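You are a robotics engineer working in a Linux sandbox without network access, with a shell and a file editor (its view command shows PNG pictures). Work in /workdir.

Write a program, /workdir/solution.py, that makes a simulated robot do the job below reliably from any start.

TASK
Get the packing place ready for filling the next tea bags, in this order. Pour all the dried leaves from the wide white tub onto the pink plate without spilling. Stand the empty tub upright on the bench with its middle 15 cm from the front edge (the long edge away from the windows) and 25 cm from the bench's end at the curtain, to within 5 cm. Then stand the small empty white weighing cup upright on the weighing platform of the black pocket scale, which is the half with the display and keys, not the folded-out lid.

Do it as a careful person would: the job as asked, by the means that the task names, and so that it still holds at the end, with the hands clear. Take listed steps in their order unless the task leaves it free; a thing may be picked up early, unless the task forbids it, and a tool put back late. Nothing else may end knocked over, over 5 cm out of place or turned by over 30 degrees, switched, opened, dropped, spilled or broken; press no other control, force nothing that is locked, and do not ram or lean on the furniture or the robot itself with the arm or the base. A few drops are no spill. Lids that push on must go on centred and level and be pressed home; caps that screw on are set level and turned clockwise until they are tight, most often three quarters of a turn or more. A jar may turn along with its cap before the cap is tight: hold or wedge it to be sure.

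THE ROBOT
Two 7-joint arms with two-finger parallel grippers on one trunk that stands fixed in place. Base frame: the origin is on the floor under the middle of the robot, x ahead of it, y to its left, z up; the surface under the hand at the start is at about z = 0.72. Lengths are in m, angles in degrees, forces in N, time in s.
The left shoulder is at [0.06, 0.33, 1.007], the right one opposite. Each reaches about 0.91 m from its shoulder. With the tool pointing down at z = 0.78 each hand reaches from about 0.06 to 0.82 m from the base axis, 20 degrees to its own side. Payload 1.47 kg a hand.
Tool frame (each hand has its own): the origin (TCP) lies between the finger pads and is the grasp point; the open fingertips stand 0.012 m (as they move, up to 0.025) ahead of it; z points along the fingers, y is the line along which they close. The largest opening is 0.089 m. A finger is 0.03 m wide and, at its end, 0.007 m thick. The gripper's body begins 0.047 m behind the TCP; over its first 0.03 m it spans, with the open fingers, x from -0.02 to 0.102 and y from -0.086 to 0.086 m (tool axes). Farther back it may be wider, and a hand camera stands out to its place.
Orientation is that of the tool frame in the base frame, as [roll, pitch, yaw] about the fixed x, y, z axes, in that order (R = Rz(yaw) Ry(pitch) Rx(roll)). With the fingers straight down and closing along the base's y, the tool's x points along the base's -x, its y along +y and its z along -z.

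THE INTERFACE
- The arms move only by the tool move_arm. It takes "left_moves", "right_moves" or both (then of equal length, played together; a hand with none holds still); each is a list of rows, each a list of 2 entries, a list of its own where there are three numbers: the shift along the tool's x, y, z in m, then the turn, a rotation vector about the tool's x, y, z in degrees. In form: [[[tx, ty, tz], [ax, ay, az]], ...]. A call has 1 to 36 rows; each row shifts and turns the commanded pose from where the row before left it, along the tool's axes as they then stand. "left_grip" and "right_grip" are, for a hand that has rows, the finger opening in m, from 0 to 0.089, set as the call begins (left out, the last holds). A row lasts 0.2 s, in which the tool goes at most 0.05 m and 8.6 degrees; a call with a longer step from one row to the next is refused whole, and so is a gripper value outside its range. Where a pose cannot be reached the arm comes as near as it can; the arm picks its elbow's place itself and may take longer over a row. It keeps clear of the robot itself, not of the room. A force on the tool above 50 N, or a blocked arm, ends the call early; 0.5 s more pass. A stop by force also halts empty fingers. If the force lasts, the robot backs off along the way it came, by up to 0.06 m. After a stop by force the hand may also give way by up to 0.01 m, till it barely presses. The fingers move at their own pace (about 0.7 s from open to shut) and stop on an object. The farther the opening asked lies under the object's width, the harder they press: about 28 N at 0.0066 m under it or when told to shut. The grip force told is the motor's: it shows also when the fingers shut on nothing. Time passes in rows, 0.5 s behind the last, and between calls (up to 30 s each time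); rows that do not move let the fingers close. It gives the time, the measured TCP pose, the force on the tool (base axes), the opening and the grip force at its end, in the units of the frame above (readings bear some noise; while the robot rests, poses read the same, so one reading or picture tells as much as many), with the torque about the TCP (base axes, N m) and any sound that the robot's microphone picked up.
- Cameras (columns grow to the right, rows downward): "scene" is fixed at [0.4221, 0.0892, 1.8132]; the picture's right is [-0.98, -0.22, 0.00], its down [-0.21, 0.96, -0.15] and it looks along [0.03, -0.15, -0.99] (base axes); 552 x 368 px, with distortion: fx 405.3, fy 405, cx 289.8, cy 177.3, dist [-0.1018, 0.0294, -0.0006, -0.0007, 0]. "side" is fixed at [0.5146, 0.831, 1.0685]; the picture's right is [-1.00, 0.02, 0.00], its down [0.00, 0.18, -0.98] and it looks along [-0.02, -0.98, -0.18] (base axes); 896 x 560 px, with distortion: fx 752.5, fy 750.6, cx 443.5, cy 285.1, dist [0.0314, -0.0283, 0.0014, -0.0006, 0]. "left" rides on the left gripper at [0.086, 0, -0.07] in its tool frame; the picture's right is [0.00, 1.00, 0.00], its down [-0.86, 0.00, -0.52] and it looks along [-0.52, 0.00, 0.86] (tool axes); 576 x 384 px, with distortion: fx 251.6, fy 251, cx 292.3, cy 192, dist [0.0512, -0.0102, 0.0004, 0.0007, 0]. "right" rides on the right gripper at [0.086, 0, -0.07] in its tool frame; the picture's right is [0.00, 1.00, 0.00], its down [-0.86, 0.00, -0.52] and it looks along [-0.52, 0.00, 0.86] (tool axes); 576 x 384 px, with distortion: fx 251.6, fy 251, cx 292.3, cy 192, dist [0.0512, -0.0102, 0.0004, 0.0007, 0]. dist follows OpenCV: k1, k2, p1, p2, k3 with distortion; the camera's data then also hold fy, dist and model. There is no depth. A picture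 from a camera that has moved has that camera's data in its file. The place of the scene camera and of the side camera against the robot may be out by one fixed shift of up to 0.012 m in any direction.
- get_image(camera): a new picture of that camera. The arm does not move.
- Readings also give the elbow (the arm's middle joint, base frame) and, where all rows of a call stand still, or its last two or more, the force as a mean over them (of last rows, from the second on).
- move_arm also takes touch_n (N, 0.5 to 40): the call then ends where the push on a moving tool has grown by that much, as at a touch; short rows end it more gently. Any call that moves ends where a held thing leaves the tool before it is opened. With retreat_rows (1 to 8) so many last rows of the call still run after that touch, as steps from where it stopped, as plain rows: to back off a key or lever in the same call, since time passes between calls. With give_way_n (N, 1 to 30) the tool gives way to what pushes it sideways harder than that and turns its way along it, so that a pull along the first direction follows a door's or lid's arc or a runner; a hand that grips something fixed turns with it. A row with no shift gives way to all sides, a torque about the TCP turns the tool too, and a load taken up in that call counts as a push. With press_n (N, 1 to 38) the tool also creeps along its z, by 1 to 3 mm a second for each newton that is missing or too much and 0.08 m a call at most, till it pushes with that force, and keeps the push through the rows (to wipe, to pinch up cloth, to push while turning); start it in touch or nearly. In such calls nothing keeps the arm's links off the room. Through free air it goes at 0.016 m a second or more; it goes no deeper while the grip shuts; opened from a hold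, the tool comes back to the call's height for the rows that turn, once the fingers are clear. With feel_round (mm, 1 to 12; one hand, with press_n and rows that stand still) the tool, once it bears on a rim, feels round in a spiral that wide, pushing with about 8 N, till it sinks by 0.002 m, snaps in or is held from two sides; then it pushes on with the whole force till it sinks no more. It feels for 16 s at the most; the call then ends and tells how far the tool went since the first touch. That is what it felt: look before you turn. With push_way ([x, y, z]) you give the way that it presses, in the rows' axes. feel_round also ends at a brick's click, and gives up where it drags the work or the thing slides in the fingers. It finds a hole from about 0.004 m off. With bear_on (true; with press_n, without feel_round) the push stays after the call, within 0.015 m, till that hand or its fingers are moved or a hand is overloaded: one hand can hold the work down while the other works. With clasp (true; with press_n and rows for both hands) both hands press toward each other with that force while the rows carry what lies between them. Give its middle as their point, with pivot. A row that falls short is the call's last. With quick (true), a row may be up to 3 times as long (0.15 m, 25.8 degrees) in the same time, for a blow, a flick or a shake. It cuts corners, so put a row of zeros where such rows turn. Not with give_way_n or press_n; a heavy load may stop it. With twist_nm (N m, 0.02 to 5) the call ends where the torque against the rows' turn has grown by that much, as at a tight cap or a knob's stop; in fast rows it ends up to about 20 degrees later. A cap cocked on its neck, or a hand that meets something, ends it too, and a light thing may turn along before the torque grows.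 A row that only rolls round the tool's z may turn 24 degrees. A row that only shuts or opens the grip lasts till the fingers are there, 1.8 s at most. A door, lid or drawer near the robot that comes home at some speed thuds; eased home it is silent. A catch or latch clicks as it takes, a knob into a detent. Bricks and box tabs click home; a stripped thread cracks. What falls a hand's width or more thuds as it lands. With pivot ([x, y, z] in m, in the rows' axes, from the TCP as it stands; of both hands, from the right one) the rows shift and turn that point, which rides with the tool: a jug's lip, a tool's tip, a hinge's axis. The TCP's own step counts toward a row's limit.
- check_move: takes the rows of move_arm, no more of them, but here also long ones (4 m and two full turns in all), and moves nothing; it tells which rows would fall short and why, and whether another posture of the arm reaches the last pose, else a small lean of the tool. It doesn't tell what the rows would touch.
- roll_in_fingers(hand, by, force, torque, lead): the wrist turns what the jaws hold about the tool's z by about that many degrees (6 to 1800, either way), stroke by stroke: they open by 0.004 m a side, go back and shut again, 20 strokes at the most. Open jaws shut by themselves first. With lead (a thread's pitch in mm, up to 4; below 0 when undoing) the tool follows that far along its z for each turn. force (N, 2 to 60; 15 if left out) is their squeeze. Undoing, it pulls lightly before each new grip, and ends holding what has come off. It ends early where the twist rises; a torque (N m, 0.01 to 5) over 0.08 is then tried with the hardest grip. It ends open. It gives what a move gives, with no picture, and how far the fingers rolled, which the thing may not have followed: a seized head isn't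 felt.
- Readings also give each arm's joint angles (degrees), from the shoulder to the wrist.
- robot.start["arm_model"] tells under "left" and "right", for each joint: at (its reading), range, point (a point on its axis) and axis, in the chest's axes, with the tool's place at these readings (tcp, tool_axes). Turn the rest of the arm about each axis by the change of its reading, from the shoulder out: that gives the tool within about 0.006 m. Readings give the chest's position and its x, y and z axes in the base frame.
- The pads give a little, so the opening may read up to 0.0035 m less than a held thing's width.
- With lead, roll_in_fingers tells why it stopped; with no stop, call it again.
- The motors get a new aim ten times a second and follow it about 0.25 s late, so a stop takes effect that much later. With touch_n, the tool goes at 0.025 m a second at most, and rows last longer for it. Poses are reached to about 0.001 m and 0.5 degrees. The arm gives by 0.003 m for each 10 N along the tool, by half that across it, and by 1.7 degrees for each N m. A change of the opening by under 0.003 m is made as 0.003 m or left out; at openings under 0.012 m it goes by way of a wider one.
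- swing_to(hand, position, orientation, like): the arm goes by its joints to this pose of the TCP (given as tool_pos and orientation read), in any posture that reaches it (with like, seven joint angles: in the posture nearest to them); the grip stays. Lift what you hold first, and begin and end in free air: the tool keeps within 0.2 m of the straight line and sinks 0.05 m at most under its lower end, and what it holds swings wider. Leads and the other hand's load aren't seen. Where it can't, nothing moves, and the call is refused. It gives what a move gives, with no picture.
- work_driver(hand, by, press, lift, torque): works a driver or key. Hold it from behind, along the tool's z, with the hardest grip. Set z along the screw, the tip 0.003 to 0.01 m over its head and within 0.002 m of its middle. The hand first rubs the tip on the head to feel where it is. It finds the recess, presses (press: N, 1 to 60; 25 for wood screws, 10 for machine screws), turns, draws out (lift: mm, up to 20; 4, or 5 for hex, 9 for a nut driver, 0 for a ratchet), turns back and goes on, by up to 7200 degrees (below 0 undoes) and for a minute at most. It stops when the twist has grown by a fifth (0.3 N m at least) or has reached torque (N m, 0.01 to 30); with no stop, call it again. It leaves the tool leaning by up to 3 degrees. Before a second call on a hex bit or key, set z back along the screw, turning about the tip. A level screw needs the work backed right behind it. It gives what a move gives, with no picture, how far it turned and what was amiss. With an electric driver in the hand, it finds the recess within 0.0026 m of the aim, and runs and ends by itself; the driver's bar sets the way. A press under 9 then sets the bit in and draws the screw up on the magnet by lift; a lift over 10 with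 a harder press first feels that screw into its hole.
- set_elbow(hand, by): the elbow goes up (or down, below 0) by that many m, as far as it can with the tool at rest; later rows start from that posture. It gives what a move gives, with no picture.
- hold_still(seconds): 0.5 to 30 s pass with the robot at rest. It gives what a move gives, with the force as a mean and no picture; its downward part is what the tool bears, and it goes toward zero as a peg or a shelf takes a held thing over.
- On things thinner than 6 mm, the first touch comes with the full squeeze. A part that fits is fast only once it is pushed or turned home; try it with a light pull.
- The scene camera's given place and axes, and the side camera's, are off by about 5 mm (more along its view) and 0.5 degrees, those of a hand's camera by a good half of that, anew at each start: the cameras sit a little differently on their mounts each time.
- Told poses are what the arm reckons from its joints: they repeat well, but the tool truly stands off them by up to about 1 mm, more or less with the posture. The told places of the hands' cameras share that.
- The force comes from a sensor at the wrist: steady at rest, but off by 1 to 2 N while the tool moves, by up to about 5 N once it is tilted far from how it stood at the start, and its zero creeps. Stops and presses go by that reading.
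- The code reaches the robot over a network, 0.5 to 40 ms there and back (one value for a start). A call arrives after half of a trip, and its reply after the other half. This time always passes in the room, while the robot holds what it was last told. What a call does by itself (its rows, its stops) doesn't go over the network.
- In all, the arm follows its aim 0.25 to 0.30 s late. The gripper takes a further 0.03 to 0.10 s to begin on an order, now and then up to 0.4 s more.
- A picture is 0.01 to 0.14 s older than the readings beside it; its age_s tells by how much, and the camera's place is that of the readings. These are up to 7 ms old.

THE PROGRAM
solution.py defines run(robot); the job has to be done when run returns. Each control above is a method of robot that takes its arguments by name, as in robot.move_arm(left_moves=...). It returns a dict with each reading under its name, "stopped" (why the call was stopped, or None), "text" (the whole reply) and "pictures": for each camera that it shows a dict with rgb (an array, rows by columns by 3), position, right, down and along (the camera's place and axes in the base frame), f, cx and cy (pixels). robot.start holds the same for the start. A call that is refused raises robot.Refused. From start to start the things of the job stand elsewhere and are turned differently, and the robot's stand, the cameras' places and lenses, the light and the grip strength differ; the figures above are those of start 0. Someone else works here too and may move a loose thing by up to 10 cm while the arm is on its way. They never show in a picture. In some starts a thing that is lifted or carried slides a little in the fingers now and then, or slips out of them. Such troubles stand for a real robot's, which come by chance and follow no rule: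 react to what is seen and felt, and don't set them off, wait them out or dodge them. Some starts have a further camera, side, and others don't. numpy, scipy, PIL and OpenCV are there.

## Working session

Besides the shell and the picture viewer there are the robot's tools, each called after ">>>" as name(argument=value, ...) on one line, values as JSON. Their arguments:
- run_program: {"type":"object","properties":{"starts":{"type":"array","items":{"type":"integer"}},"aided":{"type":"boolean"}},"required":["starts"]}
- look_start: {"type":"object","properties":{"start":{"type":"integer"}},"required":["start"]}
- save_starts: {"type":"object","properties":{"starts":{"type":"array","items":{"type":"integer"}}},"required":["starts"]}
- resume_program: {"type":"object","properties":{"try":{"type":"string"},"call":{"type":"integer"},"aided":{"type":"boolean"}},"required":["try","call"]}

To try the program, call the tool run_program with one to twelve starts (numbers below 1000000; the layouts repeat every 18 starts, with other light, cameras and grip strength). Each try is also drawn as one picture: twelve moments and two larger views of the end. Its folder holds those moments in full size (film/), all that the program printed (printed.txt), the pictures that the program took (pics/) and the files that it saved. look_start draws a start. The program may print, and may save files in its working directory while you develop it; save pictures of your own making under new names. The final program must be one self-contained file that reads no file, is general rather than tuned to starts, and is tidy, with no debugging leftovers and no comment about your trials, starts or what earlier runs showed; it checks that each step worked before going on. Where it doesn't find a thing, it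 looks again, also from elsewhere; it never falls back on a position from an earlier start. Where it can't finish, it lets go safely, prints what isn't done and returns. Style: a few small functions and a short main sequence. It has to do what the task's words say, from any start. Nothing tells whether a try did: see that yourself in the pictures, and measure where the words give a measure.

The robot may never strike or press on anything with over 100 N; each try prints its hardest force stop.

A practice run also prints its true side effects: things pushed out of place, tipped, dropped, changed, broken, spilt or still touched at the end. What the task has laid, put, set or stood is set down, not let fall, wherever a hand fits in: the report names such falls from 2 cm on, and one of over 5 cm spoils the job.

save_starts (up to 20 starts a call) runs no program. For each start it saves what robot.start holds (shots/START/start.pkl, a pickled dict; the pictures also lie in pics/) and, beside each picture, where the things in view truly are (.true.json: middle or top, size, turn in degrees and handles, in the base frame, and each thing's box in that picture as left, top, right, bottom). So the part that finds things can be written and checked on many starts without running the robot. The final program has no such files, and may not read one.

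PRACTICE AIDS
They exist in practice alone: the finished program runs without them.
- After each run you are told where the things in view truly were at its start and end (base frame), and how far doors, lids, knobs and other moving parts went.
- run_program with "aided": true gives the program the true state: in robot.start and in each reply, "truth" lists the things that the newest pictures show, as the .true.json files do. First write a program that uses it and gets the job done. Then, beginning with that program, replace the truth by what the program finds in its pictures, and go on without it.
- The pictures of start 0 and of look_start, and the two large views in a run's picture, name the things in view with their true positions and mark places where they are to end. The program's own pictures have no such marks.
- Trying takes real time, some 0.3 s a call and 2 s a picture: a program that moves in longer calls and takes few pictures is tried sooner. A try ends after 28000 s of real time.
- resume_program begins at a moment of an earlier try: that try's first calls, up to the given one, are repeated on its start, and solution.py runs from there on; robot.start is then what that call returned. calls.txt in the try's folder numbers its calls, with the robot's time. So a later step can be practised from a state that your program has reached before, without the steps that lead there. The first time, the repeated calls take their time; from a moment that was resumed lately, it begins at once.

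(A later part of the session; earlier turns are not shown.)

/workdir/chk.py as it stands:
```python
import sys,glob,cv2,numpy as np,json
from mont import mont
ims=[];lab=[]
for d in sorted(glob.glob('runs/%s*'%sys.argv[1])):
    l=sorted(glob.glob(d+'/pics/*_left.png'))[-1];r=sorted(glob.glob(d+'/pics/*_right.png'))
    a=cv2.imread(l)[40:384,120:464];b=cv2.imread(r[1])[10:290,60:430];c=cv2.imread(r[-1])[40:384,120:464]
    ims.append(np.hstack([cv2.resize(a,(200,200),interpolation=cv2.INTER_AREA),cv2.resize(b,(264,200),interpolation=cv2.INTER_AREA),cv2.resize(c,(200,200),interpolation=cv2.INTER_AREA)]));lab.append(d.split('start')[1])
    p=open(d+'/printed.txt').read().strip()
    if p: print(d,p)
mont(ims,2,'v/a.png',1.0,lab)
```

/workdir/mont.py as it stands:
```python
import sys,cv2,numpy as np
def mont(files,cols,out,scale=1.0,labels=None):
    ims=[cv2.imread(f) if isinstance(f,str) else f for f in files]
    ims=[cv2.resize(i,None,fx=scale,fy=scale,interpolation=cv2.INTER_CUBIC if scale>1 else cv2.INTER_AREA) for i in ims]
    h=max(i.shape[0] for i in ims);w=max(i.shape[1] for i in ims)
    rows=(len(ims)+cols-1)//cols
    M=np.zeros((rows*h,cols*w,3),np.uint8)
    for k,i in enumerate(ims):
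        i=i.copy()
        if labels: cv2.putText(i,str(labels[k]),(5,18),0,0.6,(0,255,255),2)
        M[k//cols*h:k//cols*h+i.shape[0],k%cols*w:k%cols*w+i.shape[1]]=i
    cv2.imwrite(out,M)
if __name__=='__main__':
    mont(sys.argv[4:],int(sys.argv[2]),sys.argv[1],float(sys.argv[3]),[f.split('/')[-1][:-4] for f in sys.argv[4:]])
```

>>> run_program(starts=[4014,4015,4016,4017,4018,4019,4020,4021,4022])

```text
start 4014: the program ran to its end; ended at 95 s after 60 calls; force stops 0; side effects: none; picture: runs/029_start4014/film.png
truly, at the start (base frame, m): leaf tub middle [0.476, 0.033, 0.748], turned 121.0 degrees; plastic plate middle [0.815, 0.01, 0.734], turned -90.0 degrees; packing bench top [0.635, -0.31, 0.72], turned -90.0 degrees; weighing cup middle [0.355, -0.223, 0.738], turned -98.0 degrees; scale platform top [0.789, -0.178, 0.74], turned 14.0 degrees; crimping iron jaw middle [0.651, -0.143, 0.735], turned to 16.0 degrees (shut 16.0, open 0.0); dried leaf middle [0.636, -0.062, 0.724], turned 8.0 degrees; mini crimping iron middle [0.682, -0.162, 0.735], turned 93.0 degrees
truly, at the end (base frame, m): leaf tub middle [0.437, 0.097, 0.748], turned 108.0 degrees; plastic plate middle [0.815, 0.01, 0.734], turned -90.0 degrees; packing bench top [0.635, -0.31, 0.72], turned -90.0 degrees; weighing cup middle [0.788, -0.177, 0.758], turned -52.0 degrees; scale platform top [0.789, -0.178, 0.74], turned 14.0 degrees; pocket scale middle [0.79, -0.191, 0.732], turned 14.0 degrees; crimping iron switch middle [0.689, -0.181, 0.747], slid to 0.007 (shut 0.0, open 0.007); scale tare key middle [0.814, -0.211, 0.737], slid to -0.0 (shut 0.0, open 0.002); scale power key middle [0.817, -0.221, 0.737], slid to -0.0 (shut 0.0,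 open 0.002); scale lid middle [0.849, -0.177, 0.739], turned to 180.0 degrees (shut 0.0, open 180.0); mini crimping iron middle [0.682, -0.162, 0.735], turned 93.0 degrees; crimping iron jaw middle [0.651, -0.143, 0.735], turned to 16.0 degrees (shut 16.0, open 0.0); dried leaf middle [0.872, -0.229, 0.724], turned -60.0 degrees; dry stalk middle [0.797, -0.291, 0.724], turned -90.0 degrees; dried leaf middle [0.789, -0.309, 0.724], turned 10.0 degrees; plastic spoon middle [0.819, -0.025, 0.73], turned 71.0 degrees
truly, parts that move: crimping iron jaw turns from 16 (shut) to 0 (open) degrees: 16 at the start, 16 to 16 on the way, 16 at the end; scale lid turns from 0 (shut) to 180 (open) degrees: 180 at the start, 180 to 180 on the way, 180 at the end; crimping iron switch slides from 0 (shut) to 7 (open) mm: 7 at the start, 7 to 7 on the way, 7 at the end; scale tare key slides from 0 (shut) to 2 (open) mm: -0 at the start, -0 to -0 on the way, -0 at the end; scale power key slides from 0 (shut) to 2 (open) mm: -0 at the start, -0 to -0 on the way, -0 at the end

start 4015: the program ran to its end; ended at 101 s after 60 calls; force stops 0; side effects: none; picture: runs/029_start4015/film.png
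truly, at the start (base frame, m): leaf tub middle [0.302, -0.174, 0.748], turned -25.0 degrees; plastic plate middle [0.765, 0.01, 0.734], turned -90.0 degrees; packing bench top [0.585, -0.31, 0.72], turned -90.0 degrees; weighing cup middle [0.417, -0.399, 0.738], turned -146.0 degrees; scale platform top [0.751, -0.189, 0.74], turned -31.0 degrees; unsealed tea bag middle [0.599, 0.013, 0.725], its own corners [[0.621, 0.053, 0.726], [0.567, 0.046, 0.726], [0.577, -0.024, 0.725], [0.631, -0.016, 0.725]], 100% lying open; dried leaf middle [0.586, -0.062, 0.724], turned 8.0 degrees; dried leaf middle [0.574, -0.074, 0.724], turned 45.0 degrees; dried leaf middle [0.645, 0.248, 0.724], turned 15.0 degrees; leaf sack middle [0.727, -0.457, 0.908], turned -90.0 degrees; crimping iron jaw middle [0.601, -0.143, 0.735], turned to 16.0 degrees (shut 16.0, open 0.0); crimping iron switch middle [0.639, -0.181, 0.747], slid to 0.007 (shut 0.0, open 0.007); dried leaf middle [0.721, 0.254, 0.724], turned -28.0 degrees; plastic spoon middle [0.769, -0.024, 0.73], turned 71.0 degrees; mini crimping iron middle [0.632, -0.162, 0.735], turned 93.0 degrees; dried leaf middle [0.701, 0.328, 0.724], turned -55.0 degrees
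truly, at the end (base frame, m): leaf tub middle [0.384, 0.1, 0.748], turned -27.0 degrees; plastic plate middle [0.765, 0.01, 0.734], turned -90.0 degrees; packing bench top [0.585, -0.31, 0.72], turned -90.0 degrees; weighing cup middle [0.752, -0.188, 0.758], turned -85.0 degrees; scale platform top [0.751, -0.189, 0.74], turned -31.0 degrees; pocket scale middle [0.742, -0.2, 0.732], turned -31.0 degrees; scale tare key middle [0.746, -0.23, 0.737], slid to -0.0 (shut 0.0, open 0.002); scale power key middle [0.74, -0.24, 0.737], slid to -0.0 (shut 0.0, open 0.002); crimping iron switch middle [0.639, -0.181, 0.747], slid to 0.007 (shut 0.0, open 0.007); scale lid middle [0.794, -0.231, 0.739], turned to 180.0 degrees (shut 0.0, open 180.0); mini crimping iron middle [0.632, -0.162, 0.735], turned 93.0 degrees; dry stalk middle [0.747, -0.291, 0.724], turned -90.0 degrees; crimping iron jaw middle [0.601, -0.143, 0.735], turned to 16.0 degrees (shut 16.0, open 0.0); dried leaf middle [0.739, -0.309, 0.724], turned 10.0 degrees; plastic spoon middle [0.769, -0.025, 0.73], turned 72.0 degrees; dried leaf middle [0.918, -0.122, 0.724], turned -125.0 degrees
truly, parts that move: crimping iron jaw turns from 16 (shut) to 0 (open) degrees: 16 at the start, 16 to 16 on the way, 16 at the end; crimping iron switch slides from 0 (shut) to 7 (open) mm: 7 at the start, 7 to 7 on the way, 7 at the end; scale power key slides from 0 (shut) to 2 (open) mm: -0 at the start, -0 to -0 on the way, -0 at the end; scale tare key slides from 0 (shut) to 2 (open) mm: -0 at the start, -0 to -0 on the way, -0 at the end; scale lid turns from 0 (shut) to 180 (open) degrees: 180 at the start, 180 to 180 on the way, 180 at the end

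start 4016: the program ran to its end; ended at 97 s after 60 calls; force stops 0; side effects: none; picture: runs/029_start4016/film.png
truly, at the start (base frame, m): leaf tub middle [0.466, 0.257, 0.748], turned 96.0 degrees; plastic plate middle [0.765, 0.06, 0.734], turned -90.0 degrees; packing bench top [0.585, -0.26, 0.72], turned -90.0 degrees; weighing cup middle [0.406, -0.251, 0.738], turned 138.0 degrees; scale platform top [0.849, -0.224, 0.74], turned -99.0 degrees; unsealed tea bag middle [0.599, 0.063, 0.725], its own corners [[0.621, 0.103, 0.726], [0.567, 0.096, 0.726], [0.577, 0.026, 0.725], [0.631, 0.034, 0.725]], 100% lying open; crimping iron jaw middle [0.601, -0.093, 0.735], turned to 16.0 degrees (shut 16.0, open 0.0); dried leaf middle [0.586, -0.012, 0.724], turned 8.0 degrees; dried leaf middle [0.574, -0.024, 0.724], turned 45.0 degrees; dried leaf middle [0.652, 0.244, 0.724], turned -15.0 degrees; mini crimping iron middle [0.632, -0.112, 0.735], turned 93.0 degrees; dried leaf middle [0.645, 0.298, 0.724], turned 15.0 degrees; leaf sack middle [0.727, -0.407, 0.908], turned -90.0 degrees; dried leaf middle [0.721, 0.304, 0.724], turned -28.0 degrees
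truly, at the end (base frame, m): leaf tub middle [0.387, 0.149, 0.748], turned 98.0 degrees; plastic plate middle [0.765, 0.06, 0.734], turned -90.0 degrees; packing bench top [0.585, -0.26, 0.72], turned -90.0 degrees; weighing cup middle [0.848, -0.223, 0.758], turned 169.0 degrees; scale platform top [0.849, -0.224, 0.74], turned -99.0 degrees; scale tare key middle [0.809, -0.235, 0.737], slid to -0.0 (shut 0.0, open 0.002); scale power key middle [0.798, -0.234, 0.737], slid to -0.0 (shut 0.0, open 0.002); pocket scale middle [0.836, -0.22, 0.732], turned -99.0 degrees; dried leaf middle [0.822, -0.179, 0.724], turned -60.0 degrees; scale lid middle [0.827, -0.28, 0.739], turned to 180.0 degrees (shut 0.0, open 180.0); dry stalk middle [0.747, -0.241, 0.724], turned -90.0 degrees; dried leaf middle [0.739, -0.259, 0.724], turned 10.0 degrees; filter bag pack middle [0.959, -0.12, 0.739], turned -85.0 degrees; leaf sack middle [0.727, -0.407, 0.908], turned -90.0 degrees; empty plastic bag middle [0.888, -0.35, 0.73], its own corners [[0.832, -0.316, 0.728], [0.847, -0.393, 0.729], [0.947, -0.384, 0.732], [0.916, -0.307, 0.729]], 95% lying open; kraft pouch middle [0.982, -0.206, 0.728], its own corners [[1.04, -0.248, 0.728], [1.043, -0.168, 0.728], [0.928, -0.164, 0.728], [0.925, -0.244, 0.728]], 100% lying open
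truly, parts that move: crimping iron jaw turns from 16 (shut) to 0 (open) degrees: 16 at the start, 16 to 16 on the way, 16 at the end; crimping iron switch slides from 0 (shut) to 7 (open) mm: 7 at the start, 7 to 7 on the way, 7 at the end; scale power key slides from 0 (shut) to 2 (open) mm: -0 at the start, -0 to -0 on the way, -0 at the end; scale tare key slides from 0 (shut) to 2 (open) mm: -0 at the start, -0 to -0 on the way, -0 at the end; scale lid turns from 0 (shut) to 180 (open) degrees: 180 at the start, 180 to 180 on the way, 180 at the end

start 4017: the program ran to its end; ended at 99 s after 64 calls; force stops 0; side effects: none; picture: runs/029_start4017/film.png
truly, at the start (base frame, m): leaf tub middle [0.339, 0.178, 0.748], turned -26.0 degrees; plastic plate middle [0.765, 0.06, 0.734], turned -90.0 degrees; packing bench top [0.585, -0.26, 0.72], turned -90.0 degrees; weighing cup middle [0.317, -0.224, 0.738], turned 68.0 degrees; scale platform top [0.493, -0.12, 0.737], turned 69.0 degrees; pocket scale middle [0.505, -0.127, 0.728], turned 69.0 degrees; scale tare key middle [0.534, -0.118, 0.734], slid to -0.0 (shut 0.0, open 0.002); scale power key middle [0.545, -0.122, 0.734], slid to -0.0 (shut 0.0, open 0.002); scale lid middle [0.527, -0.07, 0.735], turned to 180.0 degrees (shut 0.0, open 180.0); crimping iron jaw middle [0.601, -0.093, 0.735], turned to 16.0 degrees (shut 16.0, open 0.0); mini crimping iron middle [0.632, -0.112, 0.735], turned 93.0 degrees; dried leaf middle [0.574, -0.024, 0.724], turned 45.0 degrees; dried leaf middle [0.586, -0.012, 0.724], turned 8.0 degrees; leaf sack middle [0.727, -0.407, 0.908], turned -90.0 degrees; unsealed tea bag middle [0.599, 0.063, 0.725], its own corners [[0.621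, 0.103, 0.726], [0.567, 0.096, 0.726], [0.577, 0.026, 0.725], [0.631, 0.034, 0.725]], 100% lying open
truly, at the end (base frame, m): leaf tub middle [0.383, 0.144, 0.748], turned -24.0 degrees; plastic plate middle [0.765, 0.06, 0.734], turned -90.0 degrees; packing bench top [0.585, -0.26, 0.72], turned -90.0 degrees; weighing cup middle [0.492, -0.119, 0.755], turned 163.0 degrees; scale platform top [0.493, -0.12, 0.737], turned 69.0 degrees; pocket scale middle [0.505, -0.127, 0.728], turned 69.0 degrees; scale lid middle [0.527, -0.07, 0.735], turned to 180.0 degrees (shut 0.0, open 180.0); scale tare key middle [0.534, -0.118, 0.734], slid to -0.0 (shut 0.0, open 0.002); scale power key middle [0.545, -0.122, 0.734], slid to -0.0 (shut 0.0, open 0.002); crimping iron jaw middle [0.601, -0.093, 0.735], turned to 16.0 degrees (shut 16.0, open 0.0); dried leaf middle [0.574, -0.024, 0.724], turned 45.0 degrees; crimping iron switch middle [0.639, -0.131, 0.747], slid to 0.007 (shut 0.0, open 0.007); dried leaf middle [0.586, -0.012, 0.724], turned 8.0 degrees; mini crimping iron middle [0.632, -0.112, 0.735], turned 93.0 degrees; unsealed tea bag middle [0.599, 0.063, 0.725], its own corners [[0.621, 0.103, 0.726], [0.567, 0.096, 0.726], [0.577, 0.026, 0.725], [0.631, 0.034, 0.725]], 100% lying open; plastic spoon middle [0.769, 0.025, 0.73], turned 71.0 degrees
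truly, parts that move: scale tare key slides from 0 (shut) to 2 (open) mm: -0 at the start, -0 to -0 on the way, -0 at the end; scale power key slides from 0 (shut) to 2 (open) mm: -0 at the start, -0 to -0 on the way, -0 at the end; scale lid turns from 0 (shut) to 180 (open) degrees: 180 at the start, 180 to 180 on the way, 180 at the end; crimping iron jaw turns from 16 (shut) to 0 (open) degrees: 16 at the start, 16 to 16 on the way, 16 at the end; crimping iron switch slides from 0 (shut) to 7 (open) mm: 7 at the start, 7 to 7 on the way, 7 at the end

start 4018: the program ran to its end; ended at 95 s after 66 calls; force stops 0; side effects: none; picture: runs/029_start4018/film.png
truly, at the start (base frame, m): leaf tub middle [0.49, 0.267, 0.748], turned 137.0 degrees; plastic plate middle [0.765, 0.06, 0.734], turned -90.0 degrees; packing bench top [0.585, -0.26, 0.72], turned -90.0 degrees; weighing cup middle [0.46, -0.094, 0.738], turned -139.0 degrees; scale platform top [0.77, -0.144, 0.74], turned -3.0 degrees; crimping iron jaw middle [0.601, -0.093, 0.735], turned to 16.0 degrees (shut 16.0, open 0.0); crimping iron switch middle [0.639, -0.131, 0.747], slid to 0.007 (shut 0.0, open 0.007); dried leaf middle [0.574, -0.024, 0.724], turned 45.0 degrees; mini crimping iron middle [0.632, -0.112, 0.735], turned 93.0 degrees; dried leaf middle [0.586, -0.012, 0.724], turned 8.0 degrees; unsealed tea bag middle [0.599, 0.063, 0.725], its own corners [[0.621, 0.103, 0.726], [0.567, 0.096, 0.726], [0.577, 0.027, 0.725], [0.631, 0.034, 0.725]], 100% lying open; leaf sack middle [0.727, -0.407, 0.908], turned -90.0 degrees; pocket scale middle [0.767, -0.157, 0.732], turned -3.0 degrees; dry stalk middle [0.747, -0.241, 0.724], turned -90.0 degrees
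truly, at the end (base frame, m): leaf tub middle [0.38, 0.151, 0.748], turned 135.0 degrees; plastic plate middle [0.765, 0.06, 0.734], turned -90.0 degrees; packing bench top [0.585, -0.26, 0.72], turned -90.0 degrees; weighing cup middle [0.771, -0.143, 0.758], turned -138.0 degrees; scale platform top [0.77, -0.144, 0.74], turned -4.0 degrees; pocket scale middle [0.767, -0.157, 0.732], turned -4.0 degrees; scale tare key middle [0.784, -0.183, 0.737], slid to -0.0 (shut 0.0, open 0.002); scale power key middle [0.784, -0.194, 0.737], slid to -0.0 (shut 0.0, open 0.002); scale lid middle [0.828, -0.161, 0.739], turned to 180.0 degrees (shut 0.0, open 180.0); crimping iron switch middle [0.639, -0.131, 0.747], slid to 0.007 (shut 0.0, open 0.007); mini crimping iron middle [0.632, -0.112, 0.735], turned 93.0 degrees; dry stalk middle [0.747, -0.241, 0.724], turned -90.0 degrees; dried leaf middle [0.739, -0.259, 0.724], turned 10.0 degrees; crimping iron jaw middle [0.601, -0.093, 0.735], turned to 16.0 degrees (shut 16.0, open 0.0); plastic spoon middle [0.769, 0.026, 0.73], turned 71.0 degrees; dried leaf middle [0.918, -0.072, 0.724], turned -125.0 degrees
truly, parts that move: crimping iron jaw turns from 16 (shut) to 0 (open) degrees: 16 at the start, 16 to 16 on the way, 16 at the end; crimping iron switch slides from 0 (shut) to 7 (open) mm: 7 at the start, 7 to 7 on the way, 7 at the end; scale tare key slides from 0 (shut) to 2 (open) mm: -0 at the start, -0 to -0 on the way, -0 at the end; scale power key slides from 0 (shut) to 2 (open) mm: -0 at the start, -0 to -0 on the way, -0 at the end; scale lid turns from 0 (shut) to 180 (open) degrees: 180 at the start, 180 to 180 on the way, 180 at the end

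start 4019: the program ran to its end; ended at 96 s after 60 calls; force stops 0; side effects: none; picture: runs/029_start4019/film.png
truly, at the start (base frame, m): leaf tub middle [0.528, 0.223, 0.748], turned 20.0 degrees; plastic plate middle [0.815, 0.06, 0.734], turned -90.0 degrees; packing bench top [0.635, -0.26, 0.72], turned -90.0 degrees; weighing cup middle [0.578, -0.059, 0.738], turned 180.0 degrees; scale platform top [0.857, -0.236, 0.74], turned 106.0 degrees; crimping iron jaw middle [0.651, -0.093, 0.735], turned to 16.0 degrees (shut 16.0, open 0.0); dried leaf middle [0.624, -0.024, 0.724], turned 45.0 degrees; mini crimping iron middle [0.682, -0.112, 0.735], turned 93.0 degrees; dried leaf middle [0.636, -0.012, 0.724], turned 8.0 degrees; unsealed tea bag middle [0.649, 0.063, 0.725], its own corners [[0.671, 0.103, 0.726], [0.617, 0.096, 0.726], [0.627, 0.026, 0.725], [0.681, 0.034, 0.725]], 100% lying open; leaf sack middle [0.777, -0.407, 0.908], turned -90.0 degrees
truly, at the end (base frame, m): leaf tub middle [0.437, 0.151, 0.748], turned 16.0 degrees; plastic plate middle [0.815, 0.06, 0.734], turned -90.0 degrees; packing bench top [0.635, -0.26, 0.72], turned -90.0 degrees; weighing cup middle [0.858, -0.234, 0.758], turned -180.0 degrees; scale platform top [0.857, -0.236, 0.74], turned 106.0 degrees; scale lid middle [0.853, -0.176, 0.739], turned to 180.0 degrees (shut 0.0, open 180.0); scale tare key middle [0.888, -0.209, 0.737], slid to -0.0 (shut 0.0, open 0.002); pocket scale middle [0.87, -0.234, 0.732], turned 106.0 degrees; scale power key middle [0.899, -0.206, 0.737], slid to -0.0 (shut 0.0, open 0.002); dry stalk middle [0.797, -0.241, 0.724], turned -90.0 degrees; dried leaf middle [0.789, -0.259, 0.724],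 turned 10.0 degrees; leaf sack middle [0.777, -0.407, 0.908], turned -90.0 degrees; empty plastic bag middle [0.938, -0.35, 0.73], its own corners [[0.882, -0.316, 0.728], [0.897, -0.393, 0.729], [0.997, -0.384, 0.732], [0.966, -0.307, 0.73]], 95% lying open; mini crimping iron middle [0.682, -0.112, 0.735], turned 93.0 degrees; filter bag pack middle [1.009, -0.12, 0.739], turned -85.0 degrees; dried leaf middle [0.968, -0.072, 0.724], turned -125.0 degrees
truly, parts that move: crimping iron jaw turns from 16 (shut) to 0 (open) degrees: 16 at the start, 16 to 16 on the way, 16 at the end; scale lid turns from 0 (shut) to 180 (open) degrees: 180 at the start, 180 to 180 on the way, 180 at the end; crimping iron switch slides from 0 (shut) to 7 (open) mm: 7 at the start, 7 to 7 on the way, 7 at the end; scale tare key slides from 0 (shut) to 2 (open) mm: -0 at the start, -0 to -0 on the way, -0 at the end; scale power key slides from 0 (shut) to 2 (open) mm: -0 at the start, -0 to -0 on the way, -0 at the end

start 4020: the program ran to its end; ended at 96 s after 60 calls; force stops 0; side effects: none; picture: runs/029_start4020/film.png
truly, at the start (base frame, m): leaf tub middle [0.375, 0.164, 0.748], turned 162.0 degrees; plastic plate middle [0.815, 0.06, 0.734], turned -90.0 degrees; packing bench top [0.635, -0.26, 0.72], turned -90.0 degrees; weighing cup middle [0.336, -0.094, 0.738], turned -166.0 degrees; scale platform top [0.777, -0.12, 0.74], turned -96.0 degrees; crimping iron jaw middle [0.651, -0.093, 0.735], turned to 16.0 degrees (shut 16.0, open 0.0); dried leaf middle [0.624, -0.024, 0.724], turned 45.0 degrees; mini crimping iron middle [0.682, -0.112, 0.735], turned 93.0 degrees; dried leaf middle [0.636, -0.012, 0.724], turned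 8.0 degrees; dried leaf middle [0.695, 0.298, 0.724], turned 15.0 degrees; unsealed tea bag middle [0.649, 0.063, 0.725], its own corners [[0.671, 0.103, 0.726], [0.617, 0.096, 0.726], [0.627, 0.026, 0.725], [0.681, 0.034, 0.725]], 100% lying open; scale power key middle [0.726, -0.132, 0.737], slid to -0.0 (shut 0.0, open 0.002); scale tare key middle [0.737, -0.133, 0.737], slid to -0.0 (shut 0.0, open 0.002); scale lid middle [0.758, -0.177, 0.739], turned to 180.0 degrees (shut 0.0, open 180.0)
truly, at the end (base frame, m): leaf tub middle [0.438, 0.146, 0.748], turned 163.0 degrees; plastic plate middle [0.815, 0.06, 0.734], turned -90.0 degrees; packing bench top [0.635, -0.26, 0.72], turned -90.0 degrees; weighing cup middle [0.775, -0.12, 0.758], turned -156.0 degrees; scale platform top [0.777, -0.12, 0.74], turned -96.0 degrees; scale tare key middle [0.737, -0.133, 0.737], slid to -0.0 (shut 0.0, open 0.002); scale power key middle [0.726, -0.132, 0.737], slid to -0.0 (shut 0.0, open 0.002); crimping iron switch middle [0.689, -0.131, 0.747], slid to 0.007 (shut 0.0, open 0.007); pocket scale middle [0.764, -0.117, 0.732], turned -96.0 degrees; scale lid middle [0.758, -0.177, 0.739], turned to 180.0 degrees (shut 0.0, open 180.0); mini crimping iron middle [0.682, -0.112, 0.735], turned 93.0 degrees; crimping iron jaw middle [0.651, -0.093, 0.735], turned to 16.0 degrees (shut 16.0, open 0.0); dried leaf middle [0.872, -0.179, 0.724], turned -60.0 degrees; dry stalk middle [0.797, -0.241, 0.724], turned -90.0 degrees; dried leaf middle [0.636, -0.012, 0.724], turned 8.0 degrees; dried leaf middle [0.624, -0.024, 0.724], turned 45.0 degrees
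truly, parts that move: crimping iron jaw turns from 16 (shut) to 0 (open) degrees: 16 at the start, 16 to 16 on the way, 16 at the end; scale power key slides from 0 (shut) to 2 (open) mm: -0 at the start, -0 to -0 on the way, -0 at the end; scale tare key slides from 0 (shut) to 2 (open) mm: -0 at the start, -0 to -0 on the way, -0 at the end; scale lid turns from 0 (shut) to 180 (open) degrees: 180 at the start, 180 to 180 on the way, 180 at the end; crimping iron switch slides from 0 (shut) to 7 (open) mm: 7 at the start, 7 to 7 on the way, 7 at the end

start 4021: the program ran to its end; ended at 195 s after 129 calls; force stops 0; side effects: none; picture: runs/029_start4021/film.png
truly, at the start (base frame, m): leaf tub middle [0.392, -0.039, 0.748], turned -153.0 degrees; plastic plate middle [0.815, 0.01, 0.734], turned -90.0 degrees; packing bench top [0.635, -0.31, 0.72], turned -90.0 degrees; weighing cup middle [0.504, -0.288, 0.738], turned -47.0 degrees; scale platform top [0.752, -0.172, 0.74], turned 6.0 degrees; unsealed tea bag middle [0.649, 0.013, 0.725], its own corners [[0.671, 0.053, 0.726], [0.617, 0.046, 0.726], [0.627, -0.024, 0.725], [0.681, -0.016, 0.725]], 100% lying open
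truly, at the end (base frame, m): leaf tub middle [0.431, 0.095, 0.748], turned -163.0 degrees; plastic plate middle [0.815, 0.01, 0.734], turned -90.0 degrees; packing bench top [0.635, -0.31, 0.72], turned -90.0 degrees; weighing cup middle [0.752, -0.17, 0.758], turned -108.0 degrees; scale platform top [0.752, -0.172, 0.74], turned 6.0 degrees; crimping iron switch middle [0.689, -0.181, 0.747], slid to 0.007 (shut 0.0, open 0.007); mini crimping iron middle [0.682, -0.162, 0.735], turned 93.0 degrees; pocket scale middle [0.751, -0.185, 0.732], turned 6.0 degrees; scale tare key middle [0.772, -0.208, 0.737], slid to -0.0 (shut 0.0, open 0.002); scale power key middle [0.774, -0.219, 0.737], slid to -0.0 (shut 0.0, open 0.002); scale lid middle [0.812, -0.179, 0.739], turned to 180.0 degrees (shut 0.0, open 180.0); crimping iron jaw middle [0.651, -0.143, 0.735], turned to 16.0 degrees (shut 16.0, open 0.0); dried leaf middle [0.636, -0.062, 0.724], turned 8.0 degrees; dried leaf middle [0.624, -0.074, 0.724], turned 45.0 degrees; dry stalk middle [0.797, -0.291, 0.724], turned -90.0 degrees; dried leaf middle [0.872, -0.229, 0.724], turned -60.0 degrees
truly, parts that move: crimping iron jaw turns from 16 (shut) to 0 (open) degrees: 16 at the start, 16 to 16 on the way, 16 at the end; crimping iron switch slides from 0 (shut) to 7 (open) mm: 7 at the start, 7 to 7 on the way, 7 at the end; scale tare key slides from 0 (shut) to 2 (open) mm: -0 at the start, -0 to -0 on the way, -0 at the end; scale power key slides from 0 (shut) to 2 (open) mm: -0 at the start, -0 to -0 on the way, -0 at the end; scale lid turns from 0 (shut) to 180 (open) degrees: 180 at the start, 180 to 180 on the way, 180 at the end

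start 4022: the program ran to its end; ended at 99 s after 60 calls; force stops 0; side effects: none; picture: runs/029_start4022/film.png
truly, at the start (base frame, m): leaf tub middle [0.398, -0.194, 0.748], turned 46.0 degrees; plastic plate middle [0.765, 0.01, 0.734], turned -90.0 degrees; packing bench top [0.585, -0.31, 0.72], turned -90.0 degrees; weighing cup middle [0.254, -0.13, 0.738], turned 89.0 degrees; scale platform top [0.752, -0.205, 0.74], turned -82.0 degrees; unsealed tea bag middle [0.599, 0.013, 0.725], its own corners [[0.621, 0.053, 0.726], [0.567, 0.046, 0.726], [0.577, -0.024, 0.725], [0.631, -0.016, 0.725]], 100% lying open; dried leaf middle [0.586, -0.062, 0.724], turned 8.0 degrees; dried leaf middle [0.574, -0.074, 0.724], turned 45.0 degrees; dried leaf middle [0.652, 0.194, 0.724], turned -15.0 degrees; dried leaf middle [0.645, 0.248, 0.724], turned 15.0 degrees; crimping iron jaw middle [0.601, -0.143, 0.735], turned to 16.0 degrees (shut 16.0, open 0.0); mini crimping iron middle [0.632, -0.162, 0.735], turned 93.0 degrees; plastic spoon middle [0.769, -0.024, 0.73], turned 71.0 degrees; dried leaf middle [0.721, 0.254, 0.724], turned -28.0 degrees
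truly, at the end (base frame, m): leaf tub middle [0.389, 0.092, 0.748], turned 108.0 degrees; plastic plate middle [0.765, 0.01, 0.734], turned -90.0 degrees; packing bench top [0.585, -0.31, 0.72], turned -90.0 degrees; weighing cup middle [0.752, -0.206, 0.758], turned 125.0 degrees; scale platform top [0.752, -0.205, 0.74], turned -82.0 degrees; scale tare key middle [0.717, -0.228, 0.737], slid to -0.0 (shut 0.0, open 0.002); scale power key middle [0.706, -0.229, 0.737], slid to -0.0 (shut 0.0, open 0.002); pocket scale middle [0.739, -0.205, 0.732], turned -82.0 degrees; scale lid middle [0.748, -0.265, 0.739], turned to 180.0 degrees (shut 0.0, open 180.0); crimping iron switch middle [0.639, -0.181, 0.747], slid to 0.007 (shut 0.0, open 0.007); mini crimping iron middle [0.632, -0.162, 0.735], turned 93.0 degrees; dried leaf middle [0.822, -0.229, 0.724], turned -60.0 degrees; dried leaf middle [0.739, -0.309, 0.724], turned 10.0 degrees; crimping iron jaw middle [0.601, -0.143, 0.735], turned to 16.0 degrees (shut 16.0, open 0.0); plastic spoon middle [0.769, -0.025, 0.73], turned 71.0 degrees; dried leaf middle [0.586, -0.062, 0.724], turned 8.0 degrees
truly, parts that move: crimping iron jaw turns from 16 (shut) to 0 (open) degrees: 16 at the start, 16 to 16 on the way, 16 at the end; crimping iron switch slides from 0 (shut) to 7 (open) mm: 7 at the start, 7 to 7 on the way, 7 at the end; scale power key slides from 0 (shut) to 2 (open) mm: -0 at the start, -0 to -0 on the way, -0 at the end; scale tare key slides from 0 (shut) to 2 (open) mm: -0 at the start, -0 to -0 on the way, -0 at the end; scale lid turns from 0 (shut) to 180 (open) degrees: 180 at the start, 180 to 180 on the way, 180 at the end
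```

```bash
cd /workdir && python3 chk.py 029; cp v/a.png v/b.png; python3 mont.py v/a.png 7 0.32 $(ls runs/029_start4021/pics/*_left.png runs/029_start4021/pics/*_right.png | sort | grep -v /000_)
```

```text
(no output)
```

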